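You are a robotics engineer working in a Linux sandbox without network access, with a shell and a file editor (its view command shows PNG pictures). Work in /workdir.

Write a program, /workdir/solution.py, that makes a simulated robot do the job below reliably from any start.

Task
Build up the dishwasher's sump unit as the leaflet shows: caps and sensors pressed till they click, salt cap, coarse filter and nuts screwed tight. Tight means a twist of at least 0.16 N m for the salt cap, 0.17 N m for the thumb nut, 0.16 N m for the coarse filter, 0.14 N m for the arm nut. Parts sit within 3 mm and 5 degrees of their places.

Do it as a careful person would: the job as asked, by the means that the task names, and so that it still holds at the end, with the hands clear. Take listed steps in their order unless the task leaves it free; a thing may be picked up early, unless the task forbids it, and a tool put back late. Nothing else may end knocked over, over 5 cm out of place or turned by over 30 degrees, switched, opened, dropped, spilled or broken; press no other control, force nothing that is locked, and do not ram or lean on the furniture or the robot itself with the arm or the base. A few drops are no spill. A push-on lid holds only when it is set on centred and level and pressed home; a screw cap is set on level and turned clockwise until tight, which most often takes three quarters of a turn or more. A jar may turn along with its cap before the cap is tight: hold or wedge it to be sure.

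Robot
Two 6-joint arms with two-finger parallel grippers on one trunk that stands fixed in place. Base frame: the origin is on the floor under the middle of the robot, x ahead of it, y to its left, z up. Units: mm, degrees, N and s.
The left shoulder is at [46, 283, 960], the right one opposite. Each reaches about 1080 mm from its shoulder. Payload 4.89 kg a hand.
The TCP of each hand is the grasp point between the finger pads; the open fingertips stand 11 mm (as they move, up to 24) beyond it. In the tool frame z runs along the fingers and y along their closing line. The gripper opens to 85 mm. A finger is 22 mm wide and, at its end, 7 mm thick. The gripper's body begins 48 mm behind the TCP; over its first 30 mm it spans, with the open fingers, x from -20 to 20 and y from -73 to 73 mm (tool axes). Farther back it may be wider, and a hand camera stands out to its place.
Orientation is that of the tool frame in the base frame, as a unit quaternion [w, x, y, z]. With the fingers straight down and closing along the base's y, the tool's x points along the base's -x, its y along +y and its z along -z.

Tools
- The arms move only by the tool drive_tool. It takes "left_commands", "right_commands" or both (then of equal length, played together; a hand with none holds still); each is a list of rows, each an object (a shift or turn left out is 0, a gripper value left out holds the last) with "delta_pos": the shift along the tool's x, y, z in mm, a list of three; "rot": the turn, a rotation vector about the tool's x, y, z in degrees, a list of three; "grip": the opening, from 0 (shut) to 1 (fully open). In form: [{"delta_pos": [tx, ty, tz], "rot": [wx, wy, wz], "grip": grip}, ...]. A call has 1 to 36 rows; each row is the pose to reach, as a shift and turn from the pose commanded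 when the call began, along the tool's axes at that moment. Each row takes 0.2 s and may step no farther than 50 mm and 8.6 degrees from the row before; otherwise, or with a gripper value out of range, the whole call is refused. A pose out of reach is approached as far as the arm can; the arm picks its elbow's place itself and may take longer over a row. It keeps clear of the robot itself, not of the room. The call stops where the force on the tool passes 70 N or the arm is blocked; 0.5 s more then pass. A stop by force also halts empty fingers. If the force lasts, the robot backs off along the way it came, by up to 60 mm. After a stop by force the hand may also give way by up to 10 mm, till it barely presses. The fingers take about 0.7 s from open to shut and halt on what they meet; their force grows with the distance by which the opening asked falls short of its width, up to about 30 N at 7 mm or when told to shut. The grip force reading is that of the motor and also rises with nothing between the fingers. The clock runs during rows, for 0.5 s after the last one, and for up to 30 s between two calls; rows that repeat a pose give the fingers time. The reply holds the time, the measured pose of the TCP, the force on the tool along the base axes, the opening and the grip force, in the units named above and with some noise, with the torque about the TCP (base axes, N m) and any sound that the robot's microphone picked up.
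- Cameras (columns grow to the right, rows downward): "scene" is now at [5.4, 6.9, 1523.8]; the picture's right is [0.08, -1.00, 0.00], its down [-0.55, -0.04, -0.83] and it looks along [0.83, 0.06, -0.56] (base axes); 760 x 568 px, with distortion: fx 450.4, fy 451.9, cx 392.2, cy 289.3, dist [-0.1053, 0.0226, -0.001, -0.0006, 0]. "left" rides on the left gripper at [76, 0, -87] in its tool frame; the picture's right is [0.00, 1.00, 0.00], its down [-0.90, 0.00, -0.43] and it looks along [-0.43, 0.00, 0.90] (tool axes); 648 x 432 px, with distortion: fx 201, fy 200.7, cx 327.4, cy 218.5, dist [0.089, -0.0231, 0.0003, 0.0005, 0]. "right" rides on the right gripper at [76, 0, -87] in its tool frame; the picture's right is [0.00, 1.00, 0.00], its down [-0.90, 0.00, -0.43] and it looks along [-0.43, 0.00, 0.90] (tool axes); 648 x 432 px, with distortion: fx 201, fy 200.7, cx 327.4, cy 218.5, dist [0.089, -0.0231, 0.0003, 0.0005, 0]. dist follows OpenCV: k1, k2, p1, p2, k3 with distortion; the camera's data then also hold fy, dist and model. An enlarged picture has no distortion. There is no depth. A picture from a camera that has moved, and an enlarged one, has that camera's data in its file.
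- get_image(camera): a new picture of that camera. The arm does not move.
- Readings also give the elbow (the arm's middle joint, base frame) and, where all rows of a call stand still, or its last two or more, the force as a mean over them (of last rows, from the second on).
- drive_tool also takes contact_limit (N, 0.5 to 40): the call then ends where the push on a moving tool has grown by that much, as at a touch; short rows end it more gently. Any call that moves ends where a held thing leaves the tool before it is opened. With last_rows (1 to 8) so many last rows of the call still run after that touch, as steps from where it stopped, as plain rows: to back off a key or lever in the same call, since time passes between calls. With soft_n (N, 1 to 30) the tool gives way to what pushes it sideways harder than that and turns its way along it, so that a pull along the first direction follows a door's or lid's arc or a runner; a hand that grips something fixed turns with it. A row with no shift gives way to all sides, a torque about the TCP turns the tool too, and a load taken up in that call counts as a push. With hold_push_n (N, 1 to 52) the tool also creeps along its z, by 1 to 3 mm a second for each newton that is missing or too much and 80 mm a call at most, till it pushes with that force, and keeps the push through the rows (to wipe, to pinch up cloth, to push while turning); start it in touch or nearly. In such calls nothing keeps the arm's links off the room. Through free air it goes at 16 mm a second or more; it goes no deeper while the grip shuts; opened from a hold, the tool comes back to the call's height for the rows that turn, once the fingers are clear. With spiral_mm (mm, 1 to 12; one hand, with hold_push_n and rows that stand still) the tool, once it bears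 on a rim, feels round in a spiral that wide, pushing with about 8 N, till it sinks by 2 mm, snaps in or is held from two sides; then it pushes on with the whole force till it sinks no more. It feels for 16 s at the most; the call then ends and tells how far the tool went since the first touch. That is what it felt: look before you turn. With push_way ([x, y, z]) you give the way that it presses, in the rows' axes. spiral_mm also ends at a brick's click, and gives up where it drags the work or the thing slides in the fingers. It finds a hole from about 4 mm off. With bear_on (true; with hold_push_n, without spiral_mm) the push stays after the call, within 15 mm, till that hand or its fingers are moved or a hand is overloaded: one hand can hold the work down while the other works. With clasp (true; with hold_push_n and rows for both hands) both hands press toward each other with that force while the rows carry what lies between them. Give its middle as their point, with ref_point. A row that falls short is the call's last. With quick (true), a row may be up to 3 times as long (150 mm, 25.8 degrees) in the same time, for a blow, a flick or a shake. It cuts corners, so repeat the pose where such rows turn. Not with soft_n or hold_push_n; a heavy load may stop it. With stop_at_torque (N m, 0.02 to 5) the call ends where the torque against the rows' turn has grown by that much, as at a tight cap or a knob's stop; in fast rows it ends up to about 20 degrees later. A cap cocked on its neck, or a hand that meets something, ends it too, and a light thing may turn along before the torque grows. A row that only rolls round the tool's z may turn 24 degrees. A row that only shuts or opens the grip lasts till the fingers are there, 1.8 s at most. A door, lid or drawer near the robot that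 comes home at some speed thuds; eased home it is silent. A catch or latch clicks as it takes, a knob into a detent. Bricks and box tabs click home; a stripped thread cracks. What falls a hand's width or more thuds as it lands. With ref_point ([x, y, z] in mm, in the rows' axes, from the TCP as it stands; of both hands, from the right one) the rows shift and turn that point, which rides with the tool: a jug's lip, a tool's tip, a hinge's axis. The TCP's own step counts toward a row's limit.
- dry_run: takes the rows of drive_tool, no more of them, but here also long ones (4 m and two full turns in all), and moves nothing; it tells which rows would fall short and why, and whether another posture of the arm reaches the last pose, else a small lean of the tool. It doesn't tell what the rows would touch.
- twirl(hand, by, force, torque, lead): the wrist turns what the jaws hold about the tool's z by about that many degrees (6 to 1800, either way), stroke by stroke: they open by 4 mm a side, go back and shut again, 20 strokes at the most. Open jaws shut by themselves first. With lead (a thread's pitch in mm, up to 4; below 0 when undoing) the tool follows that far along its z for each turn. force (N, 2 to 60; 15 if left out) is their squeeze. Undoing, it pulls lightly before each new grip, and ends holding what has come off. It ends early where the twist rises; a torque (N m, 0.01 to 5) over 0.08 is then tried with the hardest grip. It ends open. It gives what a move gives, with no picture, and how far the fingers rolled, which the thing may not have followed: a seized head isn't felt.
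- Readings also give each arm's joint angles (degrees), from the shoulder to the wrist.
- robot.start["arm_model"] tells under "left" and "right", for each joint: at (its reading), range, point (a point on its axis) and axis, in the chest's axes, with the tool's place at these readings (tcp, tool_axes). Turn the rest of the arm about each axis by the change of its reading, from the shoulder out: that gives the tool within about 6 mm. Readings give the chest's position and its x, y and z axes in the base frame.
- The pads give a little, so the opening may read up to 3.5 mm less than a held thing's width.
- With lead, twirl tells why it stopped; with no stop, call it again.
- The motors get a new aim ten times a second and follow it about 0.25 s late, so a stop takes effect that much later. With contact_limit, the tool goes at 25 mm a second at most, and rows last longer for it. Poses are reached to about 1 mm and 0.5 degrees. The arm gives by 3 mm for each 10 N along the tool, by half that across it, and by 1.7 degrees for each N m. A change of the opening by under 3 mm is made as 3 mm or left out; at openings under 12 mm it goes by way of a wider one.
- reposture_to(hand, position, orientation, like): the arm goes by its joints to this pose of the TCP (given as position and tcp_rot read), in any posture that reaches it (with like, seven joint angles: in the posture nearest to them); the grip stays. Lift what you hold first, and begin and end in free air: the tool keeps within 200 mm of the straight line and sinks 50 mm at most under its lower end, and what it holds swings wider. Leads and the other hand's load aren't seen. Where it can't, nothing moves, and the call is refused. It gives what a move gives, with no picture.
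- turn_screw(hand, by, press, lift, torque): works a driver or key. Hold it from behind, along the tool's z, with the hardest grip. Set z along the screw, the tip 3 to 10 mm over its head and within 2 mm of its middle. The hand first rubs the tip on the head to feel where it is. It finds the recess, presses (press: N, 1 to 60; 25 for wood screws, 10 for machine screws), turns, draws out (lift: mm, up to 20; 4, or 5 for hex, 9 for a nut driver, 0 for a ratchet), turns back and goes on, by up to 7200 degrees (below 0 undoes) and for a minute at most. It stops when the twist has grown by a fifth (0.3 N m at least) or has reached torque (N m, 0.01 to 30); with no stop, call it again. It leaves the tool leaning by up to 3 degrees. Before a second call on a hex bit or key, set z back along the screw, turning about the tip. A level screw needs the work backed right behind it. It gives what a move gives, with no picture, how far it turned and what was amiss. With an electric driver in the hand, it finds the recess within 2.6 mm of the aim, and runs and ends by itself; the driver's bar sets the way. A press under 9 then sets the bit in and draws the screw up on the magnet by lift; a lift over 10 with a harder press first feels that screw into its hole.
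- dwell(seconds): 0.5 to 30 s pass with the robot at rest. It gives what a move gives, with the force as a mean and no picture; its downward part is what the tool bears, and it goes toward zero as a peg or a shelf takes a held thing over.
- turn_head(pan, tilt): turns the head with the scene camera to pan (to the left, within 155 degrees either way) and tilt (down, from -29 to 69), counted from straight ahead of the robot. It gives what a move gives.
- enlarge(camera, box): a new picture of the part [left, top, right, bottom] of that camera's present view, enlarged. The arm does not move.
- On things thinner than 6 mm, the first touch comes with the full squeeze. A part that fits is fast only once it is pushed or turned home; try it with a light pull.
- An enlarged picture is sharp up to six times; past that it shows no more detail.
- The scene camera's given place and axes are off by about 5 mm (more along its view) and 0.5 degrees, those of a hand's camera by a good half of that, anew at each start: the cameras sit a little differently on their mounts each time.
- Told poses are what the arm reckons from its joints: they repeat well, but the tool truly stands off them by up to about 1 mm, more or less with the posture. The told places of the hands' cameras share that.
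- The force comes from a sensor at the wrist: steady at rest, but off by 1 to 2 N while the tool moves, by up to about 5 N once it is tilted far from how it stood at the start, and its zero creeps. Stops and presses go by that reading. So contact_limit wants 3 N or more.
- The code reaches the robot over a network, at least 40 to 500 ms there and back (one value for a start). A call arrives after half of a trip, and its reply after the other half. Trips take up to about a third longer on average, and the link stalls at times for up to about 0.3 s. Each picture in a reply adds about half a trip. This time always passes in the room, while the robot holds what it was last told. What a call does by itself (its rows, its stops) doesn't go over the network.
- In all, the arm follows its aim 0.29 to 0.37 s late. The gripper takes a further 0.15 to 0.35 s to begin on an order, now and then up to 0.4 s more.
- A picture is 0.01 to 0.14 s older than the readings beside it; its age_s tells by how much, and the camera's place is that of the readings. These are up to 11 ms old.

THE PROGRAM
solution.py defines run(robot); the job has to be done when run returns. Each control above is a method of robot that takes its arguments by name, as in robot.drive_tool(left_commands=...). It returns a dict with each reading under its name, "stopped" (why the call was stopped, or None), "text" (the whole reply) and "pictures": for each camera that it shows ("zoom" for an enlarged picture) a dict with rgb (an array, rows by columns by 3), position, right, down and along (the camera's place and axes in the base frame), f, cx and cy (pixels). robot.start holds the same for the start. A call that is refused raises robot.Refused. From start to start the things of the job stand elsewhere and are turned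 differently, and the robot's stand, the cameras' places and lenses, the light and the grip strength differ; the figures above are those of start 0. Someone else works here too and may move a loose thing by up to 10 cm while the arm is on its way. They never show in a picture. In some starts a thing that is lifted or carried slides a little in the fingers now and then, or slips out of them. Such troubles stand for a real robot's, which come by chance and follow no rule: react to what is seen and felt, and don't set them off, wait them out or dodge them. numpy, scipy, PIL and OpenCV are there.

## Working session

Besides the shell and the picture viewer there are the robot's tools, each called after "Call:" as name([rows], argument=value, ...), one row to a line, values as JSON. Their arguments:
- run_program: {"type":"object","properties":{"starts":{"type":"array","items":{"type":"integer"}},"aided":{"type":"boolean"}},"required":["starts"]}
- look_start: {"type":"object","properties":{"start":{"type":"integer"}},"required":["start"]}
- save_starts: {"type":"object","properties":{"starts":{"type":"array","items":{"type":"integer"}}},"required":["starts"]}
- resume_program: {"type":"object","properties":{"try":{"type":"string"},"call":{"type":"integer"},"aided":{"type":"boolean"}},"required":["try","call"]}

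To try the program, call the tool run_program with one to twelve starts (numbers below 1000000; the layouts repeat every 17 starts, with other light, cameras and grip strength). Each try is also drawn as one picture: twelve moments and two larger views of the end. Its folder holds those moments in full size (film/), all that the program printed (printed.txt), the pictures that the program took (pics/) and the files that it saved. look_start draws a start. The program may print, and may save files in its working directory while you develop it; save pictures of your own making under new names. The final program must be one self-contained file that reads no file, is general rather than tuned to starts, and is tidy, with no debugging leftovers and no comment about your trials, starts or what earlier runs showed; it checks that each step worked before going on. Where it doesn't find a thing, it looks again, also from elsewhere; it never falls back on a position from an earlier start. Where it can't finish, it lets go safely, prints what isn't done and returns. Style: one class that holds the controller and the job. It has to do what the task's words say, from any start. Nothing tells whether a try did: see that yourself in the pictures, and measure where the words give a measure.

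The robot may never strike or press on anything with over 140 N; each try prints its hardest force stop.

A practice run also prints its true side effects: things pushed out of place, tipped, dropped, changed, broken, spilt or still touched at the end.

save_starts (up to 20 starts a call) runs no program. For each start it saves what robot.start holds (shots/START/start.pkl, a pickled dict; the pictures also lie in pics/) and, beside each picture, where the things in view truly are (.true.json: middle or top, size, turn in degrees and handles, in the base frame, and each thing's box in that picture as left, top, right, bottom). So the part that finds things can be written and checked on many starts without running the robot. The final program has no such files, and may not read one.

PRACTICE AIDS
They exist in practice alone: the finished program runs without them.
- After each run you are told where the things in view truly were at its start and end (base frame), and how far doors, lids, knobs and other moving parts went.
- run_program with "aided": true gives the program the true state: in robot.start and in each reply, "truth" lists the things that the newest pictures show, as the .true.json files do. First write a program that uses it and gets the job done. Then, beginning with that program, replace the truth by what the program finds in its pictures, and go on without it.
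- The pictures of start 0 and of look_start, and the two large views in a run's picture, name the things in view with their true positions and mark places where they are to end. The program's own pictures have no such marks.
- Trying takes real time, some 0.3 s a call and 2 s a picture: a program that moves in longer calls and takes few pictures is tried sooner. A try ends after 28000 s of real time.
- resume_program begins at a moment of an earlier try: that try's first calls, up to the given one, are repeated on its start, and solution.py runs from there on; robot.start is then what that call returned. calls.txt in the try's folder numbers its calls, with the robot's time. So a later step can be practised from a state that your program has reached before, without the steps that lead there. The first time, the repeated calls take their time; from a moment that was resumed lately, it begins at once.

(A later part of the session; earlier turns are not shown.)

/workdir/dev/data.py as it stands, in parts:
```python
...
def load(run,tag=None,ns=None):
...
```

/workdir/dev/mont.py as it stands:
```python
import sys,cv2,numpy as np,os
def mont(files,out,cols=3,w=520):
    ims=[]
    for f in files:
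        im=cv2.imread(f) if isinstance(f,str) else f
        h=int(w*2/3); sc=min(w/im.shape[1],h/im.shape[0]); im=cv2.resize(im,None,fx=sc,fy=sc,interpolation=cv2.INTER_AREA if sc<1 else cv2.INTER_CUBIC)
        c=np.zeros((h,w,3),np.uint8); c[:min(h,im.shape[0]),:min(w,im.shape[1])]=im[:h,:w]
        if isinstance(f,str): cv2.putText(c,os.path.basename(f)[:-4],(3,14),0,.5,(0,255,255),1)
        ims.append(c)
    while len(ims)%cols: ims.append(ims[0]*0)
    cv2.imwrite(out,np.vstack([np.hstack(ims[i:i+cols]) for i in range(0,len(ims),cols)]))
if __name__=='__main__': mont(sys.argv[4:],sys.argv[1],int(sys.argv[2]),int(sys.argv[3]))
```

```bash
cd /workdir; cat src/50_do*; cat dev/devbase.py dev/full.py dev/ed.py dev/brief.py
```

```text
    # ---- Taking and setting down

    def take(self, plan):
        """Picks the part up, after a last look at where it lies."""
        hand, part, kind = plan.hand, plan.part, plan.part.kind
        self.use(hand)
        self.travel(hand, frame(UP * 50) @ part.pose @ plan.grasp, plan.opening)
        view = self.look_at(hand, kind, part.pose)
        slack = (2, 2, 0.3, 0, 0, 0 if kind.round or tilt_of(part.pose) > 1 else 3)
        pose, score = self.fit([view], kind.shape, part.pose, slack, self.around(part, part.pose))
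        if score < 0.25:
            raise RuntimeError('the %s is not where it was' % part.name)
        part.pose = plan.start = pose
        goal = part.pose @ plan.grasp
        if self.move(hand, frame(UP * 14) @ goal, contact_limit=8) or self.move(hand, goal, 4, contact_limit=6):
            if norm(self.tool(hand)[:3, 3] - goal[:3, 3]) > 2.5:
                raise RuntimeError('something is in the way of taking the %s' % part.name)
            self.shift(hand, UP * 1.2)
        self.set_fingers(hand, 0)
        if not -5 < self.width(hand) - plan.grip.width < 3:
            raise RuntimeError('the fingers missed the %s' % part.name)
        plan.grasp = inv(part.pose) @ self.tool(hand)
        plan.grasp = plan.grasp @ frame((0, placed(inv(plan.grasp), plan.grip.point)[1], 0))
        self.held[hand], part.plan = plan, plan
        self.in_hand(plan, 1)
        self.shift(hand, UP * 45, 15)

    def carried(self, plan):
        """The pose of the held part."""
        return self.tool(plan.hand) @ inv(plan.grasp)

    def in_hand(self, plan, slide):
        """Looks how the part lies in the fingers, where it may have slid by about `slide`."""
        kind = plan.part.kind
        if self.width(plan.hand) < plan.grip.width - 6:
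            raise RuntimeError('the %s has slipped out' % plan.part.name)
        view = self.look_at(plan.hand, kind, self.carried(plan), 6)
        pose, spin = view.tool @ inv(plan.grasp), 0 if kind.round else 2
        about = frame(placed(pose, plan.grip.point), turn_of(pose))
        about = about @ frame(turn=UP * np.degrees(np.arctan2(-plan.grasp[0, 1], plan.grasp[1, 1])))
        still, score = self.fit([view], kind.shape, pose, (slide, 0.5, 0.3, 0.2, 0.5, spin), about=about)
        slid, better = self.fit([view], kind.shape, still, (3, 0.5, 3, 0.3, 8, spin), reaches=(6, 5, 4, 3, 2, 1.5, 1, 1), about=about)
        plan.grasp = inv(slid if better > score + 0.08 else still) @ view.tool

    def hover(self, plan, rise):
        """Holds the part over its seat, and finds both in pictures taken there."""
        hand, part = plan.hand, plan.part
        spin = frame(turn=UP * yaw_of(inv(self.base) @ plan.goal))
        self.travel(hand, frame(UP * rise) @ plan.goal @ plan.grasp)
        self.in_hand(plan, 1)
        for radius in (80, 140):
            seat = self.find_seat(self.look(hand, plan.goal[:3, 3], radius), part, self.carried(plan))
            if seat is not None:
                plan.goal = seat @ spin
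                self.move(hand, frame(UP * (rise - 7)) @ plan.goal @ plan.grasp)
                return True
        return False

    def lower(self, plan, limit):
        """Lowers the held part onto its goal until it bears on something; tells how high above the goal that is."""
        for _ in range(8):
            way = plan.goal[:3, 3] - self.carried(plan)[:3, 3] - 4 * UP
            if way[2] > -1 or self.shift(plan.hand, np.append(way[:2], max(way[2], -16)), 2, contact_limit=limit):
                break
        return self.carried(plan)[2, 3] - plan.goal[2, 3]

    def feel_in(self, plan):
        """Feels for the seat in a small spiral, for a part that bears on its rim."""
        aim = self.aim(plan.hand)
        self.drive(plan.hand, [aim] * 3, hold_push_n=8, spiral_mm=3, push_way=(-aim[2, :3]).tolist())
        plan.goal[:2, 3] = self.carried(plan)[:2, 3]

    def release(self, plan):
        hand = plan.hand
        plan.part.pose = self.carried(plan)
        self.set_fingers(hand, plan.opening)
        self.held[hand] = None
        self.shift(hand, UP * 40, 15)

    def set_down(self, plan):
        self.travel(plan.hand, frame(UP * 25) @ plan.goal @ plan.grasp)
        self.lower(plan, 4)
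        self.release(plan)

    def set_on(self, plan):
        """Sets the held part on its seat, or lays it back where it doesn't go on."""
        part, kind = plan.part, plan.part.kind
        height = min(SET_ON[kind.fixing], kind.entry - 1.5)
        for attempt in range(3):
            if not self.hover(plan, kind.entry + 10):
                plan.goal = plan.start
                self.set_down(plan)
                self.find_base()
                return
            if self.lower(plan, 4) > height and self.lower(plan, 8) > height and attempt:
                self.feel_in(plan)
            if self.carried(plan)[2, 3] - plan.goal[2, 3] <= height:
                self.release(plan)
                part.on_seat = True
                return
            self.shift(plan.hand, UP * (plan.goal[2, 3] + kind.entry + 10 - self.carried(plan)[2, 3]), 8)
        plan.goal = plan.start
        self.set_down(plan)

    def bring(self, part):
        """Brings a loose part to its seat; one that lies awkwardly is first laid so that it is easy to take."""
        self.locate(part)
        plan, seat = None, self.base @ part.place
        if tilt_of(part.pose) < 5 or not part.kind.stands:
            plan = self.plan(part, [seat, seat @ frame(turn=UP * 180)][:1 + part.kind.keyed], part.kind.keyed, part.kind.entry + 10)
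        if plan and (plan.merit > 0 or tilt_of(part.pose) < 5):
            self.take(plan)
            self.set_on(plan)
        elif plan := self.plan_rest(part):
            self.take(plan)
            self.set_down(plan)
        else:
            self.drag(part, self.plan_push(part))

    def drag(self, part, plan):
        first, last = plan.poses
        self.use(plan.hand)
        self.travel(plan.hand, frame(UP * 50) @ first, plan.opening)
        if not self.move(plan.hand, first, 4, contact_limit=6):
            self.move(plan.hand, last, 3, contact_limit=5)
            self.call('dwell', seconds=1.5)
            part.pose = frame((self.tool(plan.hand) - first)[:3, 3] * (1, 1, 0)) @ part.pose
            self.shift(plan.hand, 2 * unit((first - last)[:3, 3]))
        self.shift(plan.hand, UP * 50, 10)

    def check(self, part):
        """Looks how a part sits on its seat. Tells how high above its place it stands, or None if it is off its seat."""
        hand, kind, views = part.plan.hand, part.kind, []
        top = placed(self.base @ part.place, UP * kind.height)
        for aside in (0, 0.4, -0.4):
            if aside or norm(self.tool(hand)[:3, 3] - top) > 150:
                self.face(hand, top, 200, aside)
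            views.append(self.look(hand, top, 80))
            seat = self.find_seat(views[-1], part, part.pose)
            seat = self.base @ part.place if seat is None else seat
            pose = frame((*seat[:2, 3], max(part.pose[2, 3], seat[2, 3])), UP * yaw_of(part.pose))
            slack = (0.5 * len(views), 0.5 * len(views), 3, len(views), len(views), 0 if kind.round else 5)
            pose, score = self.fit(views, kind.shape, pose, slack, self.around(part, pose))
            off, askew = pose[:3, 3] - seat[:3, 3], abs((yaw_of(inv(seat) @ pose) + 90) % 180 - 90) * kind.keyed
            if score > 0.35 and norm(off[:2]) < 2 and max(tilt_of(pose), askew) < 3.5 and -3 < off[2] < SET_ON[kind.fixing] + 1:
                part.pose = frame(np.append(placed(pose, kind.middle)[:2], pose[2, 3]), UP * yaw_of(pose))
                return off[2]
        part.pose, part.on_seat, part.fast = pose, False, False
        return None

    # ---- Pressing and screwing

    def press(self, part):
        """Presses on a part with the shut fingertips; tells whether it clicked."""
        hand, top = part.plan.hand, placed(part.pose, UP * part.kind.height)
        pose = frame(top, turn_of(part.plan.goal @ part.plan.grasp))
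        edge = np.clip(-60 * pose[2, 0], -10, 10)
        pose = pose @ frame((-edge, 0, -self.fingertip(0)))
        self.use(hand)
        self.travel(hand, frame(UP * 25) @ pose, 0)
        self.move(hand, frame(UP * 4) @ pose, 7, contact_limit=8)
        self.shift(hand, -UP * 8, 1.5, contact_limit=5)
        for force in (20, 14):
            if 'snap' not in self.sounds and 'click' not in self.sounds:
                self.shift(hand, -UP * (force / 2 + 2), 1, contact_limit=force)
        self.shift(hand, UP * 30, 10)
        self.set_fingers(hand, OPEN)
        return 'snap' in self.sounds or 'click' in self.sounds

    def turn(self, plan, angle, step, load=0.0, **options):
        """Turns the held part clockwise along its thread; tells whether a twist stopped it, and by how much it turned."""
        part, before = plan.part, self.tool(plan.hand)
        angles, axis = np.linspace(0, angle, 1 + int(np.ceil(angle / step)))[1:], part.pose[:3, 3]
        screws = frame(axis - np.outer(angles / 360 * part.kind.pitch + load, UP), -np.outer(angles, UP)) @ frame(-axis)
        stopped = self.drive(plan.hand, (screws @ self.aim(plan.hand))[np.r_[:len(angles), -1]], **options)
        turned = -yaw_of(self.tool(plan.hand) @ inv(before))
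        height = max(axis[2] - turned / 360 * part.kind.pitch, (self.base @ part.place)[2, 3])
        part.pose = frame((*axis[:2], height), UP * (yaw_of(part.pose) - turned))
        return stopped, turned

    def twist(self, plan):
        """The reading of the twist against turning clockwise about the part's axis."""
        lever = (self.tool(plan.hand) - plan.part.pose)[:3, 3] / 1000
        return self.state[plan.hand + '_ft_torque'][2] + np.cross(lever, self.state[plan.hand + '_wrist_force'])[2]

    def idle_twist(self, plan):
        readings = [self.twist(plan)]
        for _ in range(2):
            self.call('dwell', seconds=0.5)
            readings.append(self.twist(plan))
        return np.mean(readings)

    def tighten(self, plan):
        """Shuts the fingers and turns on in small steps; tells the greatest twist reached and by how much the hand turned."""
        idle, readings, turned, most = self.idle_twist(plan), [0], 0, 0
        self.set_fingers(plan.hand, 0)
        while turned < min(plan.stroke - 4, 60) and most < plan.part.kind.twist + 0.09 and (turned < 18 or most > 0.07):
            turned += max(self.turn(plan, 4, 4)[1], 2)
            readings.append(self.twist(plan) - idle)
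            most = max(most, np.mean(readings[-2:]))
        return most, turned

    def screw(self, part):
        """Screws a part down stroke by stroke; tells whether it took its twist."""
        kind, plan, turned, near = part.kind, None, 0, False
        expected = (part.pose - self.base @ part.place)[2, 3] / kind.pitch * 360
        while turned < expected + 1000:
            if plan and plan.grip.key is None:
                back = frame(part.pose[:3, 3], np.outer(np.linspace(0, sweep, 2 + int(sweep / 20)), UP))
                back = back @ frame(turn=UP * (bearing - sweep)) @ plan.grasp
                self.drive(hand, back[np.r_[:len(back), -1]], plan.opening, quick=True)
                part.pose = frame(part.pose[:3, 3], UP * bearing)
            else:
                if plan:
                    self.set_fingers(hand, plan.opening)
                    self.shift(hand, UP * 30)
                plan = self.plan_strokes(part)
                hand, bearing = plan.hand, yaw_of(part.pose)
                self.use(hand)
                self.travel(hand, frame(UP * 30) @ part.pose @ plan.grasp, plan.opening)
                self.move(hand, part.pose @ plan.grasp, 5, contact_limit=8)
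            twist, sweep = self.tighten(plan) if near else (0, 0)
            if twist > kind.twist + 0.02:
                break
            if not near:
                self.set_fingers(hand, 0)
            if not -5 < self.width(hand) - plan.grip.width < 3:
                raise RuntimeError('the fingers missed the %s' % part.name)
            stopped, more = self.turn(plan, max(plan.stroke - sweep, 1), 8 if turned < expected - 400 / kind.pitch - 160 else 5, 0.7,
                                      stop_at_torque=0.14 + plan.lean / 300)
            sweep += more
            turned += max(sweep, 30)
            near = stopped or turned > expected
        self.set_fingers(hand, plan.opening)
        self.shift(hand, UP * 40, 15)
        part.plan = plan
        return twist > kind.twist + 0.02


import os, pickle, time, re, traceback, json
np.set_printoptions(suppress=True, precision=2, linewidth=200)
START = int(re.search(r'start(\d+)', os.getcwd()).group(1)) if 'start' in os.getcwd() else -1
def overlay(self, view, items, scale=1.5):
    im = cv2.resize(view.rgb[:, :, ::-1], None, fx=scale, fy=scale, interpolation=cv2.INTER_CUBIC)
    for shape, pose, others in items:
        for u in self.project(view, self.edges(view, shape, pose, others)[0])[0]:
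            cv2.circle(im, tuple((((u + .5) * scale - .5) * 16).astype(int)), 20, (255, 0, 255), -1, cv2.LINE_AA, 4)
    return im
def shape_name(shape):
    return 'base' if shape is BASE else next((n for n, k in KINDS.items() if k.shape is shape), 'other')
def loud(name, show):
    def method(self, *a, **k):
        t = time.process_time(); r = getattr(SumpBuilder, name)(self, *a, **k)
        self.log('*', name, show(self, r, *a), f'cpu{time.process_time()-t:.0f}' if time.process_time()-t > 3 else ''); return r
    return method
class DevBase(SumpBuilder):
    ncall = 0; nview = 0; quiet = 0; tag = ''
    def rel(self, pose):
        if pose is None: return 'None'
        p = inv(self.base) @ pose; return f'{p[:3,3].round(1)} t{tilt_of(p):.1f} y{yaw_of(p):.0f}'
    def show_plan(self, p):
        if not p: return 'None'
        g = p.grasp; return f'{p.hand} grip{p.grip.width} open{p.opening} lean{180-tilt_of(g):.0f} merit{p.merit:.1f} tipz{placed(g,(0,0,self.fingertip(p.grip.width)))[2]:.1f} ' + (f'stroke{p.stroke}' if hasattr(p,'stroke') else f'take{180-tilt_of(p.start@g):.0f} put{180-tilt_of(p.goal@g):.0f} goal {self.rel(p.goal)}')
    def log(self, *a):
        with open('log.txt', 'a') as f: print(*a, file=f)
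    def call(self, control, **k):
        self.ncall += 1; r = super().call(control, **k)
        if control not in ('enlarge', 'get_image', 'dwell'):
            h = k.get('hand') or ('left' if 'left_commands' in k else 'right')
            n = len(k.get(h + '_commands', ()))
            opts = ' '.join(f'{a[:4]}={b:.2f}'.rstrip('0').rstrip('.') for a, b in k.items() if 'commands' not in a and a not in ('push_way', 'hand', 'ref_point'))
            extra = [l for l in r['text'].split('\n') if not re.match(r'(time|left_|right_|chest|head pan|ok$|done$|\w+ joints allow)', l) and l.strip()]
            extra = re.sub(r'stopped in row (\d+) \(\w+ hand\): the (force|torque) [^|]*asked[^|]*', r'\2@\1', ' | '.join(extra))
            p = self.held[h]; foot = (self.carried(p) - p.goal)[:3,3].round(1) if p else ''
            self.log(f"#{self.ncall} t{r['time']:.0f} {h[0]}{n} {opts} p{np.array(r[h+'_position'])} F{r[h+'_wrist_force']} T{r[h+'_ft_torque'][2]} w{r[h+'_width']}/{r[h+'_grip_force']} {foot}", extra[:400])
            if 'heard' in extra or 'out of reach' in extra or 'stopped' in extra: self.log('*  !', self.ncall, extra[:200])
        return r
    def picture(self, camera, box):
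        v = super().picture(camera, box); v.rgb = self.state['pictures']['zoom']['rgb']; self.nview += 1; v.n = self.nview; v.fits = []; v.tag = self.tag; v.call = self.ncall
        self.save_view(v); return v
    def look(self, hand, point, radius):
        v = super().look(hand, point, radius); self.save_view(v); return v
    def save_view(self, v):
        os.makedirs('v', exist_ok=True)
        d = {k: x for k, x in vars(v).items() if k not in ('image', 'rgb', 'maps')}; d['truth'] = self.state.get('truth'); d['base'] = self.base; d['bench'] = self.bench; d['grey'] = self.grey
        d['parts'] = [(p.name, p.pose, p.on_seat) for p in self.parts]
        pickle.dump(d, open(f'v/{v.n:03d}.pkl', 'wb'))
        if not os.path.exists(f'v/{v.n:03d}.png'): cv2.imwrite(f'v/{v.n:03d}.png', v.rgb[:, :, ::-1])
    def fit(self, views, shape, pose, slack, others=(), reaches=(3, 3, 2, 1.5, 1, 1), about=None):
        new, score = super().fit(views, shape, pose, slack, others, reaches, about)
        if not self.quiet and self.grey:
            about = frame(pose[:3, 3]) if about is None else about
            d = inv(about) @ new @ inv(pose) @ about; v = views[-1]
            self.log(f'   fit {shape_name(shape)} v{[v.n for v in views]} d{d[:3,3]} r{turn_of(d).round(1)} s{score:.2f} n{len(self.edges(v, shape, new, others)[0])} at {self.rel(new)}')
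            v.fits.append((shape_name(shape), new)); self.save_view(v)
        return new, score
    def settle(self, *a, **k):
        self.quiet += 1; m = super().settle(*a, **k); self.quiet -= 1; self.matches = getattr(self, 'matches', [])[-200:] + [m]; return m
    def review(self, views, but=None):
        before = [p for p in self.parts if p.pose is not None]; self.quiet += 1; super().review(views, but); self.quiet -= 1
        for p in before:
            if p.pose is None: self.log('* FORGOT', p.name, [v.n for v in views])
    def inspect(self, part):
        self.matches = []; self.tag = 'inspect ' + part.name; n = self.nview; was = self.rel(part.pose); t = time.process_time(); super().inspect(part); self.tag = ''
        self.log('* inspect', part.name, f'v{n+2}-{self.nview}', was, '->', self.rel(part.pose), f's{max(m.score for m in self.matches):.2f}/{self.matches[-1].score:.2f} cpu{time.process_time()-t:.0f}')
    def survey(self, turn):
        self.tag = 'survey'; r = super().survey(turn); self.tag = ''; self.log('* survey', turn, f'v{r[0].n}-{r[-1].n}', [p.name for p in self.parts if p.pose is None][:5]); return r
    candidates = loud('candidates', lambda s, r, *a: ' '.join(f'{m.name.split()[-1]}:{m.score*100:.0f}' for m in r))
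    adjust = loud('adjust', lambda s, r, h, *a: f'{h} {r[1]:.2f} {r[0][:3,3].round(1)} yaw{yaw_of(r[0]):.1f}')
    plan = loud('plan', lambda s, r, *a: s.show_plan(r))
    plan_strokes = loud('plan_strokes', lambda s, r, *a: s.show_plan(r))
    lower = loud('lower', lambda s, r, p, lim: f'{lim} {r:.1f}')
    check = loud('check', lambda s, r, p: f'{p.name} v{s.nview} {r if r is None else round(r,1)} {s.rel(p.pose)}')
    press = loud('press', lambda s, r, p: r)
    screw = loud('screw', lambda s, r, p: f'{r} after {s.idle_after:.2f}')
    def tighten(self, plan):
        self.tw = []; r = super().tighten(plan); self.log('* tighten', f'{r[0]:.2f} {r[1]:.0f} grip{self.state[plan.hand+"_grip_force"]}', np.round(np.array(self.tw) * 100).astype(int)); return r
    idle_after = 0
    def twist(self, plan):
        r = super().twist(plan); self.tw = getattr(self, 'tw', []) + [r]; return r
    def turn(self, plan, angle, step, load=0.0, **k):
        r = super().turn(plan, angle, step, load, **k)
        if k: self.log('   turned', r[0], round(r[1]))
        return r
    def keep(self, name):
        pickle.dump({k: v for k, v in vars(self).items() if k not in ('robot', 'matches')}, open(f'state_{name}.pkl', 'wb'))
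    def restore(self, path):
        fresh = self.robot.start; vars(self).update(pickle.load(open(path, 'rb'))); self.state = {**self.state, **{k: v for k, v in fresh.items() if k != 'pictures'}}
        for p, (name, *place) in zip(self.parts, STEPS): p.kind, p.place = KINDS[p.name], frame(place)
    def build(self, part):
        i = next(i for i, p in enumerate(self.parts) if p is part)
        if part.done or (self.only is not None and i not in self.only): return
        self.log('* =====', i, part.name, 'call', self.ncall, 't', round(self.state['time'])); self.keep(i); super().build(part)
    def recover(self):
        self.log('* MISHAP', self.ncall, traceback.format_exc().strip().split('\n')[-1][:300]); super().recover()
    only = None; resumed = False
    def find_base(self):
        if self.resumed: return
        super().find_base()
    def find_parts(self):
        if self.resumed: self.resumed = False; return
        super().find_parts(); self.log('* parts', '; '.join(f'{p.name} {self.rel(p.pose)}' for p in self.parts if p.pose is None or tilt_of(p.pose) > 1))
def run(robot):
    d = Dev(robot) if 'pictures' in robot.start and 'arm_model' in robot.start and robot.start['time'] < 1 else None
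    if d is None:
        d = Dev.__new__(Dev); d.robot = robot; d.state = {}; d.restore(json.load(open('/workdir/dev/resume.json'))[str(START)]); d.resumed = True
    d.only = ONLY.get(START)
    try: d.work()
    except Exception: d.log('* CRASH', traceback.format_exc())
    d.log('* end t', round(d.state['time']), 'undone', sum(not p.done for p in d.parts))
ONLY = {}
class Dev(DevBase):
    pass
import os
os.chdir('/workdir/src')
def sub(path, old, new, count=1):
    s=open(path).read(); assert old in s, (path, old[:70]); open(path,'w').write(s.replace(old,new,count))
def between(path, a, b, new):
    s=open(path).read(); i=s.index(a); j=s.index(b,i) if b else len(s); open(path,'w').write(s[:i]+new+s[j:])
H,D,A,S,BS,F,P,DO,J='00_head.py 10_data.py 20_arm.py 30_see.py 33_base.py 35_find.py 40_plan.py 50_do.py 80_job.py'.split()
# one line per step: dev/brief.py RUN...
import sys,re,glob
for run in sys.argv[1:]:
  for d in sorted(glob.glob(f'/workdir/runs/{run}')):
    out=[]; 
    for l in open(d+'/log.txt'):
        if not l.startswith('*'): continue
        l=re.sub(r' +',' ',l[2:].strip()); w=l.split()
        if not w: continue
        if w[0]=='=====': out.append(f"\n{w[1]} {' '.join(w[2:-4])} #{w[-3]} t{w[-1]}:")
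        elif w[0]=='adjust': out.append(f'{w[1][0]}{w[2]}')
        elif w[0]=='inspect':
            m=re.search(r'inspect (.*) (v\d+-\d+) .* -> (None|\[(.*)\] t([\d.]+)).* s([\d.]+)/([\d.]+)',l)
            out.append(f"I({m[1].split()[-1]} {m[2]} {'NONE' if m[3]=='None' else 't'+m[5] if float(m[5]) else ''} {m[6]})" if m[3]=='None' or float(m[5]) or float(m[6])<.45 else 'i')
        elif w[0]=='plan': out.append('p-' if w[1]=='None' else f"p({w[1][0]}{w[2][4:]} L{w[4][4:]} m{float(w[5][5:]):.0f})")
        elif w[0]=='plan_strokes': out.append(f"s({w[1][0]} L{w[4][4:]} {w[7][6:]})")
        elif w[0]=='lower': out.append(f'v{w[2]}')
        elif w[0]=='check': m=re.search(r'(v\d+) (\S+)',l); out.append(f'c[{m[2]}]' if m[2]!='None' else f'c[NONE {m[1]}]')
        elif w[0]=='tighten': out.append(f'T{w[1]}/{w[2]}')
        elif w[0] in('press','screw'): out.append('ok' if w[1]=='True' else w[0].upper()+' FAILED')
        elif w[0]=='!':
            if not re.match(r'! \d+ heard: (snap|click)',l): out.append('!'+l[2:110])
        elif w[0]=='candidates': out.append('cand:'+' '.join(x for x in w[1:] if not re.search(r':[5-9]\d$',x)))
        elif w[0]=='parts': pass
        else: out.append(l[:150])
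    g=[float(x) for x in re.findall(r'grip(\d+\.\d) \[',open(d+'/log.txt').read())]
    print('##',d.split('/')[-1],'grip',max(g,default=0),' '.join(out))
```

```bash
cd /workdir; python3 dev/brief.py 015_start0 015_start9; ls runs | tail -8; cat dev/data.py; cat dev/mock.py | head -80
```

```text
## 015_start0 grip 30.1 l0.82 r0.88 survey 0 v18-29 ['float', 'check valve', 'float dome', 'valve cap', 'heat probe'] cand:screen:42 cpu8 i cand:probe:40 nut:32 ring:32 cpu15 I(ring v35-37 t19.0 0.91) I(nut v39-41 t35.7 0.71) I(probe v43-45 t88.2 0.66) 
0 float #76 t142: i p(l28 L0 m11) v-0.6 c[-1.0] 
1 check valve #97 t177: i p(r20 L10 m9) v14.4 v14.3 v14.6 v-0.3 c[0.1] 
2 float dome #133 t234: i p(l43 L0 m12) v1.1 c[0.5] ok c[-0.5] 
3 valve cap #162 t287: i p(r35 L10 m11) v1.4 c[1.5] ok c[0.2] 
4 heat probe #190 t335: I(probe v83-85 t89.0 0.67) p- p- I(probe v87-89 t89.2 0.71) p- p(l18 L90 m8) v-2.5 I(probe v93-95 t90.3 0.76) p(l18 L50 m4) v19.0 v-1.9 c[0.6] ok c[0.8] 
5 soil sensor #259 t478: i p(l24 L0 m12) v14.6 v0.2 c[0.4] ok c[0.4] 
6 salt cap #288 t523: i p(r48 L20 m9) v7.8 c[5.7] s(r L25 110) T0.36/7 ok c[-0.8] 
7 diverter disc #335 t633: i p(l16 L10 m8) v0.4 c[0.0] 
8 diverter cover #356 t670: i p(l28 L10 m11) v0.6 c[0.3] 
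9 thumb nut #378 t705: i p(l24 L20 m9) v5.4 c[5.5] s(l L20 40) T0.04/20 T0.06/20 T0.06/20 T0.07/20 T0.22/39 ok c[0.0] 
10 thumb nut #608 t1134: I(nut v146-148 t35.4 0.70) p(l24 L10 m7) v-2.1 i p(l24 L0 m12) v6.0 c[5.9] s(l L10 140) T0.06/20 T0.26/35 ok c[-0.1] 
11 fine filter #719 t1399: i p(r50 L0 m11) v0.3 c[-0.4] 
12 steel screen #743 t1441: i p(r58 L0 m11) v-0.2 c[-0.5] 
13 coarse filter #765 t1478: i p(r12 L10 m9) v4.8 c[5.5] s(r L0 160) s(r L0 160) T0.29/15 ok c[2.4] 
14 bearing ring #806 t1550: I(ring v187-189 t18.1 0.91) p(l30 L0 m11) v-1.6 i p(l30 L10 m8) v0.2 c[-0.2] 
15 spray arm #848 t1622: i p(l35 L10 m3) v-0.2 c[0.1] 
16 arm nut #871 t1668: i p(l28 L10 m10) v7.2 c[6.3] s(l L15 120) T0.24/12 ok c[-1.0] end t 1898 undone 0
## 015_start9 grip 43.4 l0.82 r0.84 survey 0 v18-29 ['float', 'check valve', 'float dome', 'valve cap', 'heat probe'] cand:screen:43 cpu9 i cand:filter:31 filter:28 nut:24 nut:23 filter:22 nut:22 filter:20 cpu28 I(nut v35-37 t23.9 0.85) I(nut v39-41 t13.2 0.82) I(filter v43-45 t81.6 0.37) 
0 float #76 t139: i p(l28 L0 m11) v-1.0 c[-1.2] 
1 check valve #97 t174: i p(l20 L10 m10) v14.5 v13.8 v16.4 v16.2 !125 the left tool went since the first touch: [2.0, -0.1, -16.5] | stopped in row 3 (left hand): it sank and c[0.2] 
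2 float dome #128 t224: i p(l43 L0 m12) v1.6 c[1.4] ok c[0.1] 
3 valve cap #156 t265: FORGOT coarse filter [73] i survey 0 v76-87 ['coarse filter'] cand: cand:filter:27 filter:24 filter:22 filter:21 cpu23 I(filter v89-91 NONE 0.29) I(filter v93-95 NONE 0.20) I(filter v97-99 NONE 0.29) I(filter v101-103 NONE 0.25) survey 1 v104-115 ['coarse filter'] cand: cand:filter:27 filter:23 filter:21 cpu23 I(filter v117-119 t76.0 0.71) i p(l35 L10 m11) v0.8 c[1.1] ok c[-0.0] 
4 heat probe #265 t482: i p(l18 L0 m12) v6.5 v1.2 c[0.9] ok c[-0.4] 
5 soil sensor #294 t523: i p(l24 L0 m12) v1.4 c[1.5] ok c[0.3] 
6 salt cap #322 t560: i p(l48 L20 m9) v4.9 c[5.1] s(l L0 160) T0.27/12 ok c[-1.1] 
7 diverter disc #367 t654: i p(l16 L0 m11) v9.0 v0.2 c[-0.1] 
8 diverter cover #388 t682: i p(l28 L0 m12) v0.2 c[-0.0] 
9 thumb nut #410 t712: i p(l24 L0 m12) v5.2 c[5.8] s(l L5 120) T0.26/39 ok c[-0.3] 
10 thumb nut #502 t920: I(nut v182-184 t13.2 0.83) p(l24 L10 m9) v-2.3 i p(l24 L0 m12) v6.4 c[6.2] s(l L10 140) T0.31/35 ok c[0.1] 
11 fine filter #606 t1148: i p(r50 L10 m8) v0.2 c[-0.6] 
12 steel screen #630 t1184: i p(l58 L0 m11) v-0.1 c[-0.1] 
13 coarse filter #653 t1223: I(filter v214-216 t76.0 0.73) p(r58 L50 m5) v-3.8 i p(r12 L10 m9) v4.0 c[4.9] s(r L0 160) s(r L0 160) s(r L0 160) T0.27/11 ok c[0.7] 
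14 bearing ring #721 t1342: i p(l30 L0 m11) v13.8 v-4.4 c[0.3] 
15 spray arm #749 t1383: i p(l35 L0 m8) v-0.8 c[-0.2] 
16 arm nut #771 t1415: I(nut v245-247 t22.9 0.84) p(l28 L0 m10) v-1.6 i p(l28 L0 m12) v6.7 c[7.2] s(l L0 160) T0.23/11 ok c[-0.2] end t 1624 undone 0
014_start2
014_start4
014_start5
014_start6
015_start0
015_start11
015_start4
015_start9
import sys,pickle,glob,os,time
sys.path.insert(0,'/workdir')
import numpy as np, cv2
np.set_printoptions(suppress=True,precision=2,linewidth=200)
G={}
exec(compile(''.join(open(f).read() for f in sorted(glob.glob('/workdir/src/[0-8]*.py'))),'/workdir/_all.py','exec'),G)
open('/workdir/_all.py','w').write(''.join(open(f).read() for f in sorted(glob.glob('/workdir/src/[0-8]*.py'))))
globals().update({k:v for k,v in G.items() if not k.startswith('__')})
from mont import mont
def load(run,tag=None,ns=None):
    out=[]
    for f in sorted(glob.glob(f'/workdir/runs/{run}/v/[0-9]*.pkl')):
        d=pickle.load(open(f,'rb'))
        if (tag is None or d.get('tag','').startswith(tag)) and (ns is None or d['n'] in ns):
            v=SimpleNamespace(**d); v.rgb=cv2.imread(f[:-4]+'.png')[:,:,::-1].copy(); v.image=cv2.GaussianBlur(v.rgb.astype(np.float32),(0,0),.8); v.maps={}
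            if not hasattr(v,'fingers'): v.fingers=[(B.gripper(v.width),v.tool)]; v.source=v.hand
            out.append(v)
    return out
def builder():
    b=SumpBuilder(SimpleNamespace(start=pickle.load(open('/workdir/shots/0/start.pkl','rb')))); return b
B=builder()
def overlay(view, items, scale=1.0):
    im = cv2.resize(view.rgb[:, :, ::-1], None, fx=scale, fy=scale, interpolation=cv2.INTER_CUBIC)
    for shape, pose, *others in items:
        for u in B.project(view, B.edges(view, shape, pose, *others)[0])[0]:
            cv2.circle(im, tuple((((u + .5) * scale - .5) * 16).astype(int)), 14, (255, 0, 255), -1, cv2.LINE_AA, 4)
    return im
RUNS=sorted(os.path.basename(r) for r in glob.glob('/workdir/runs/01[34]_*'))
# smoke test of the action code: vision stubbed, poses from /tmp/found_RUN.pkl
import sys,os,json,pickle,glob
sys.path.insert(0,'/workdir')
start=int(sys.argv[1]); d=f'/tmp/mock/000_start{start}'; os.system(f'rm -rf {d}'); os.makedirs(d); os.chdir(d)
import solution as S
from solution import np,frame,Rotation,norm,inv,turn_of
run=os.path.basename(glob.glob(f'/workdir/runs/01[34]_start{start}')[0])
BASE=pickle.load(open(sorted(glob.glob(f'/workdir/runs/{run}/v/*.pkl'))[-1],'rb'))['base']
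class Mock:
    class Refused(Exception): pass
    def __init__(s):
        s.start=pickle.load(open(f'/workdir/shots/{start%17}/start.pkl','rb')); s.st=dict(s.start); s.T={}; s.want=20
        for h in S.SIDES:
            w,x,y,z=s.st[h+'_tcp_rot']; s.T[h]=frame(s.st[h+'_position'],Rotation.from_quat([x,y,z,w]).as_rotvec(degrees=True))
    def out(s,dt=1):
        s.st=dict(s.st,time=s.st['time']+dt,text='snap',stopped=None)
        for h,T in s.T.items():
            q=Rotation.from_matrix(T[:3,:3]).as_quat(); s.st[h+'_position']=T[:3,3].round(1).tolist(); s.st[h+'_tcp_rot']=q[[3,0,1,2]].round(3).tolist()
        return s.st
    def drive_tool(s,**k):
        for h in S.SIDES:
            rows=k.get(h+'_commands')
            if rows is None: continue
            json.dumps(k); assert 1<=len(rows)<=36; last=np.eye(4); n=len(rows)
            for i,r in enumerate(rows):
                P=frame(r.get('delta_pos',(0,0,0)),r.get('rot',(0,0,0))); D=inv(last)@P
                assert norm(D[:3,3])<=50 and norm(turn_of(D))<=(25.8 if k.get('quick') else 8.6),(i,D[:3,3],turn_of(D)); last=P
                if 'grip' in r: s.st[h+'_width']=r['grip']*85 or s.want; s.st[h+'_ft_torque']=[0,0,.3*(r['grip']==0)]
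            s.T[h]=s.T[h]@last
        return s.out(n*.2+.9)
    def turn_head(s,**k): return s.out()
    def dwell(s,**k): return s.out()
    def enlarge(s,camera,box):
        assert camera=='scene' or box[0]>=0 and box[1]>=0 and box[2]<=648 and box[3]<=432; C=s.T.get(camera,np.eye(4))@S.CAMERA; z=648/(box[2]-box[0])
        s.out(.5); r=dict(text='',stopped=None); r['pictures']={'zoom':dict(rgb=np.zeros((43,64,3),np.uint8),position=C[:3,3],right=C[:3,0],down=C[:3,1],along=C[:3,2],f=201*z,cx=(327-box[0])*z,cy=(218-box[1])*z)}; return r
m=Mock(); B=S.SumpBuilder
def fb(s): s.base=s.bench=BASE; s.grey={h:np.zeros(3) for h in S.SIDES}
def fp(s):
    for p,(n,q) in zip(s.parts,pickle.load(open(f'/tmp/found_{run}.pkl','rb'))): p.pose=q
B.find_base=fb; B.find_parts=fp; B.fit=lambda s,v,sh,p,*a,**k:(p,.8)
def st(s,v,part,pose,*a):
    if S.tilt_of(pose)<5: pose=pose.copy(); pose[2,3]=s.base[2,3]-60
    return S.SimpleNamespace(pose=pose,score=.8,weight=1,name=part.name)
B.settle=st; B.guess=lambda *a:[]
take=B.take; ps=B.plan_strokes
def t(s,plan): m.want=plan.grip.width; take(s,plan)
def p2(s,part): m.want=part.kind.grips[0].width; return ps(s,part)
B.take=t; B.plan_strokes=p2
S.run(m); t=open('log.txt').read(); print(start,'sim time',m.st['time'],t[t.find('Traceback'):][-900:] if 'Traceback' in t else 'ok')
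```

```bash
cd /workdir; for s in 0 9; do awk '/===== 13/,/===== 14/' runs/015_start$s/log.txt | grep -A40 'check coarse' | cut -c1-190 | head -60; echo; done
```

```text
* check coarse filter v184 5.5 [-35.6 -62.2 -21.4] t0.0 y-161 
* plan_strokes right grip12 open20 lean0 merit189.8 tipz45.5 stroke160 
#788 t1516 r3  p[843.3 -63.4 887.9] F[0.1, 0.4, -0.7] T-0.01 w18.8/0.1  
#789 t1518 r6 cont=8 p[843.1 -63.7 857.6] F[-0.1, 0.4, -0.2] T-0.01 w18.8/0.1  
#790 t1519 r1  p[843.1 -63.4 857.8] F[-0.7, 1.3, 0.0] T0.0 w12.0/29.6  
#791 t1525 r21 stop=0.14 p[843.5 -62.9 854.3] F[-0.9, 0.8, -0.3] T0.03 w12.0/29.9  torque@21
   turned True 159
#792 t1526 r1  p[843.6 -63.  854.3] F[-0.6, 0.7, -0.7] T0.01 w20.0/0.0  
#793 t1528 r1  p[843.3 -63.3 884.7] F[-0.7, 0.7, -0.4] T-0.02 w20.0/0.1  
* plan_strokes right grip12 open20 lean0 merit188.8 tipz45.5 stroke160 
#794 t1533 r20  p[843.5 -63.1 885.5] F[0.7, 0.7, -0.5] T-0.01 w20.0/0.1  
#795 t1534 r3  p[843.6 -63.2 885.7] F[0.6, 1.0, -0.5] T-0.01 w20.0/0.1  
#796 t1536 r6 cont=8 p[843.6 -63.4 856.1] F[0.7, 0.6, 0.4] T0.01 w20.0/0.1  
#799 t1541 r1  p[843.4 -63.2 856.3] F[0.5, 1.0, 0.0] T0.0 w12.0/29.7  
#800 t1542 r2  p[843.4 -63.2 856.2] F[0.1, 0.5, 0.2] T0.16 w12.0/29.9  
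#801 t1544 r2  p[843.4 -63.2 856.1] F[0.3, 0.1, -0.4] T0.21 w12.0/29.7  
#802 t1545 r2  p[843.5 -63.2 856.1] F[-0.1, 0.6, -0.5] T0.28 w12.0/29.9  
#803 t1546 r2  p[843.5 -63.2 856. ] F[0.1, 0.7, 0.0] T0.29 w12.0/29.8  
* tighten 0.29 15 grip29.8 [ 1  0 -1 16 21 28 29]
#804 t1548 r1  p[843.5 -63.2 856. ] F[0.3, 0.7, -0.1] T0.01 w20.0/0.0  
#805 t1550 r3  p[843.3 -63.4 895.8] F[-0.4, 0.7, -0.7] T-0.03 w20.0/0.0  
* screw True after 0.00 
   fit base v[185] d[ 0.84 -0.38 -0.02] r[-0.  0. -0.] s0.91 n65 at [ 0.9 -0.4 -0. ] t0.0 y-0
   fit coarse filter v[185] d[-0.08 -0.07 -1.29] r[-0.   0.2  0.3] s0.66 n199 at [-36.1 -62.1 -24.6] t0.2 y24
* check coarse filter v185 2.4 [-36.  -62.  -24.6] t0.0 y24 
* ===== 14 bearing ring call 806 t 1550

* check coarse filter v226 4.9 [-35.9 -62.1 -22.3] t0.0 y-90 
* plan_strokes right grip12 open20 lean0 merit186.8 tipz45.5 stroke160 
#697 t1302 r20  p[793.4  87.9 888. ] F[0.6, 0.5, 0.3] T0.0 w21.6/0.1  
#698 t1303 r3  p[793.5  88.8 886.8] F[0.2, 0.5, -0.3] T-0.01 w21.6/0.0  
#699 t1305 r6 cont=8 p[793.7  88.6 857.2] F[0.3, 0.1, 0.5] T0.0 w21.6/0.1  
#700 t1307 r1  p[794.2  88.6 857.2] F[2.7, 0.3, 0.3] T-0.01 w12.0/42.7  
#701 t1312 r21 stop=0.14 p[794.1  87.6 853.9] F[4.0, -1.4, 0.4] T0.13 w12.0/42.4  
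   turned False 160
#702 t1313 r1  p[793.7  88.9 854.3] F[-0.1, 0.6, -0.1] T-0.01 w19.6/0.0  
#703 t1314 r1  p[793.6  88.4 884.2] F[0.2, 0.4, -0.3] T-0.01 w19.6/0.0  
* plan_strokes right grip12 open20 lean0 merit185.8 tipz45.5 stroke160 
#704 t1319 r20  p[793.7  88.7 884.9] F[0.3, 0.7, 0.1] T-0.02 w19.6/0.0  
#705 t1320 r3  p[793.7  88.7 884.8] F[0.1, 0.5, -0.6] T-0.01 w19.6/0.0  
#706 t1322 r6 cont=8 p[793.4  88.3 855.3] F[0.2, 0.5, -0.1] T-0.01 w19.6/0.1  
#707 t1324 r1  p[793.8  88.5 855.4] F[2.1, 1.6, 0.1] T-0.01 w12.0/42.8  
#708 t1325 r21 stop=0.14 p[793.8  88.5 855.4] F[1.1, 0.5, 1.0] T-0.17 w12.0/42.9  torque@3
   turned True 4
#709 t1326 r1  p[793.9  88.5 855.4] F[0.9, 0.3, 0.2] T0.0 w19.6/0.1  
#710 t1327 r1  p[794.1  88.7 884.9] F[0.0, 0.5, -0.3] T-0.02 w19.6/0.0  
* plan_strokes right grip12 open20 lean0 merit186.0 tipz45.5 stroke160 
#711 t1329 r2  p[794.   87.7 885. ] F[0.1, 0.2, -1.0] T-0.01 w19.6/0.0  
#712 t1331 r6 cont=8 p[794.   87.5 854.9] F[0.1, 0.8, 0.2] T-0.01 w19.6/0.1  
#715 t1334 r1  p[794.4  87.6 855.3] F[1.8, 0.5, 0.4] T-0.01 w12.0/43.2  
#716 t1336 r2  p[794.4  87.6 855.2] F[1.3, 0.2, 2.6] T0.22 w12.0/42.6  
#717 t1337 r2  p[794.4  87.7 855.2] F[0.4, -1.7, 3.1] T0.25 w12.0/42.2  
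#718 t1338 r2  p[794.3  87.7 855.1] F[0.5, -1.7, 0.5] T0.29 w12.0/42.7  
* tighten 0.27 11 grip42.7 [-1  0  0 22 25 29]
#719 t1340 r1  p[794.   88.  854.9] F[0.5, 0.6, -0.7] T0.0 w19.6/0.2  
#720 t1342 r3  p[794.   88.1 894.9] F[0.4, 0.5, -0.6] T-0.01 w19.6/0.1  
* screw True after 0.00 
   fit base v[227] d[ 0.23 -0.    0.13] r[ 0. -0. -0.] s0.82 n24 at [ 0.3 -0.   0.1] t0.0 y-0
   fit coarse filter v[227] d[-0.16  0.01 -1.95] r[0.2 0.1 0.4] s0.64 n201 at [-36.2 -62.  -26.2] t0.2 y96
* check coarse filter v227 0.7 [-36.1 -62.1 -26.2] t0.0 y96 
* ===== 14 bearing ring call 721 t 1342
```

```bash
cd /workdir; for s in 0 9 4 11; do echo == $s; grep -E '^\* (tighten|=====.*(nut|salt|coarse))|turned' runs/015_start$s/log.txt | tr '\n' ' ' | sed -E 's/ +/ /g; s/\* =====/\n/g; s/turned (T|F)[a-z]+ /\1/g' | cut -c1-700; echo; done
```

```text
== 0

 6 salt cap call 288 t 523 F110 F110 F110 F110 T94 * tighten 0.36 7 grip29.4 [ 0 0 0 37 34] 
 9 thumb nut call 378 t 705 F40 F40 F40 F40 F40 F40 F40 F40 F40 F40 F40 F40 F40 F40 F40 F40 F40 F40 F40 F40 F40 F40 F40 F40 F40 F40 F40 F40 F40 F40 F40 F40 F40 F40 F40 F40 F40 F40 F40 F40 F40 F40 F40 F40 F40 F40 F40 F40 F40 F40 * tighten 0.04 20 grip29.8 [-5 -4 -3 0 0 -3 2 -1] F20 * tighten 0.06 20 grip29.5 [-2 -3 -2 -1 3 -1 5 2] F20 * tighten 0.06 20 grip29.7 [-2 -3 -2 0 0 3 2 6] F20 * tighten 0.07 20 grip29.9 [-2 -3 -3 -3 -1 1 3 4] F20 * tighten 0.22 39 grip30.1 [-6 -4 -5 -2 -2 2 3 8 6 11 13 16 17] 
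 10 thumb nut call 608 t 1134 F140 F140 F140 F140 F140 F140 F140 F140 F140 F140 F140 F140 F140 F140 F140 * tighten 0.06 20 grip29.7 [-3 -3 -2 2 1 3 3 1] T57 * tighten 0.26 35 grip30.0 [-2 -1 0 13 17 12 9 4 17 23 24 25] 
 13 coarse filter call 765 t 1478 T159 * tighten 0.29 15 grip29.8 [ 1 0 -1 16 21 28 29] 
 16 arm nut call 871 t 1668 F120 F120 F120 F120 F120 F120 F120 F120 F120 F120 F120 F120 F120 F120 F120 F120 F120 T107 * tighten 0.24 12 grip30.1 [-3 -3 -4 16 22 19] 

== 9

 6 salt cap call 322 t 560 F160 F160 F160 T43 * tighten 0.27 12 grip41.9 [ 0 0 1 18 24 30] 
 9 thumb nut call 410 t 712 F120 F120 F120 F120 F120 F120 F120 F120 F120 F120 F120 F120 F120 F120 F120 F120 F120 F120 * tighten 0.26 39 grip42.8 [-1 -1 -2 8 7 13 15 21 21 13 6 21 29] 
 10 thumb nut call 502 t 920 F140 F140 F140 F140 F140 F140 F140 F140 F140 F140 F140 F140 F140 F140 F140 T75 * tighten 0.31 35 grip42.9 [ 0 2 0 19 15 22 16 11 11 21 29 35] 
 13 coarse filter call 653 t 1223 F160 T4 * tighten 0.27 11 grip42.7 [-1 0 0 22 25 29] 
 16 arm nut call 771 t 1415 F160 F160 F160 F160 F160 F160 F160 F160 F160 F160 F160 F160 F160 T85 * tighten 0.23 11 grip43.4 [-1 -1 -1 17 20 24] 

== 4

 6 salt cap call 312 t 577 F160 F160 F160 * tighten 0.03 20 grip30.6 [0 0 0 1 0 3 3 2] T39 * tighten 0.26 12 grip30.3 [-1 -1 -1 23 23 28] 
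 9 thumb nut call 427 t 807 F60 F60 F60 F60 F60 F60 F60 F60 F60 F60 F60 F60 F60 F60 F60 F60 F60 F60 F60 F60 F60 F60 F60 F60 F60 F60 F60 F60 F60 F60 F60 F60 F60 F60 F60 F60 T10 * tighten 0.26 60 grip31.0 [-2 -3 -3 -5 8 20 15 25 22 17 14 6 0 6 17 28 19 19] 
 10 thumb nut call 582 t 1133 F140 F140 F140 F140 F140 F140 F140 F140 F140 F140 F140 F140 F140 F140 F140 T104 * tighten 0.25 64 grip30.9 [-1 0 0 8 2 5 12 16 22 27 20 12 11 5 1 2 17 25 17] 
 13 coarse filter call 721 t 1448 F160 T2 * tighten 0.26 15 grip31.0 [ 1 1 1 19 23 26 28] 
 16 arm nut call 815 t 1617 F160 F160 F160 F160 F160 F160 F160 F160 F160 F160 F160 F160 F160 T89 * tighten 0.23 20 grip30.8 [-1 -1 -1 13 16 20 22 23] 

== 11

 6 salt cap call 215 t 341 F130 F130 F130 T130 * tighten 0.26 16 grip40.4 [ 1 2 1 21 21 26 30] 
 9 thumb nut call 303 t 508 F120 F120 F120 F120 F120 F120 F120 F120 F120 F120 F120 F120 F120 F120 F120 F120 F120 F120 * tighten 0.31 27 grip40.4 [ 1 1 1 7 9 12 17 22 25 39] 
 10 thumb nut call 392 t 716 F140 F140 F140 F140 F140 F140 F140 F140 F140 F140 F140 F140 F140 F140 F140 T70 * tighten 0.29 23 grip40.9 [ 1 1 2 15 20 18 26 29 32] 
 13 coarse filter call 521 t 996 T160 * tighten 0.28 19 grip41.1 [-1 -2 -1 15 21 22 25 29] 
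 16 arm nut call 607 t 1133 F160 F160 F160 F160 F160 F161 F160 F160 F160 F160 F161 F160 F160 T95 * tighten 0.24 11 grip40.9 [-1 1 0 19 23 26] 
```

```bash
cd /workdir; grep -E 'coarse' runs/015_start9/log.txt | grep '^\*' | cut -c1-200 | head -12; cat > /tmp/a.py <<'E'
import sys; sys.path.insert(0,'/workdir/dev')
from data import *
vs=load('015_start9',ns=[43,44,45,117,118,119])
ims=[cv2.resize(v.rgb[:,:,::-1],(480,320)) for v in vs]
cv2.imwrite('/tmp/m.png',np.vstack([np.hstack(ims[:3]),np.hstack(ims[3:])]))
E
python3 /tmp/a.py; for r in runs/*; do f=$r/log.txt; [ -f $f ] && echo -n "$(basename $r):$(grep -oE 'w[0-9.]+/[0-9.]+' $f | cut -d/ -f2 | sort -n | tail -1) "; done
```

```text
* inspect coarse filter v43-45 [ -74.1 -120.4  -31.8] t88.8 y13 -> [-162.  -122.6  -40. ] t81.6 y137 s0.37/0.24 cpu8
* parts thumb nut [-105.   418.7  -66.3] t13.2 y2; coarse filter [-162.  -122.6  -40. ] t81.6 y137; arm nut [-48.9 415.6 -62.4] t23.9 y3
* FORGOT coarse filter [73]
* survey 0 v76-87 ['coarse filter']
* inspect coarse filter v89-91 [-132.8  156.6  -32.9] t86.7 y157 -> None s0.29/0.18 cpu7
* inspect coarse filter v93-95 [ -73.8 -157.9  -41.1] t88.6 y-0 -> None s0.20/0.17 cpu5
* inspect coarse filter v97-99 [-87.5 239.  -21.4] t104.1 y32 -> None s0.29/0.19 cpu4
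* inspect coarse filter v101-103 [-143.8 -375.3  -52. ] t59.7 y69 -> None s0.25/0.20 cpu4
* survey 1 v104-115 ['coarse filter']
* inspect coarse filter v117-119 [  70.8 -435.7  -51.1] t73.6 y124 -> [  71.4 -435.7  -51. ] t76.0 y128 s0.71/0.41 cpu6
* parts thumb nut [-105.1  418.6  -66.3] t13.2 y2; coarse filter [  71.4 -435.7  -51. ] t76.0 y128; arm nut [-49.  415.5 -62.4] t23.9 y3
* ===== 13 coarse filter call 653 t 1223
006_start0: 006_start11: 006_start12: 006_start9: 009_start11:0.1 009_start28:0.1 009_start45:0.1 009_start62:0.0 010_start11:41.6 011_start28:36.2 011_start45:27.6 011_start62:24.1 012_start11:41.0 012_start28:36.6 012_start45:27.3 012_start62:24.4 013_start0:0.2 013_start9:0.1 014_start1:0.2 014_start10:0.1 014_start13:0.2 014_start16:0.1 014_start2:0.2 014_start4:0.2 014_start5:0.2 014_start6:0.2 015_start0:30.8 015_start11:41.5 015_start4:31.7 015_start9:43.6 
```

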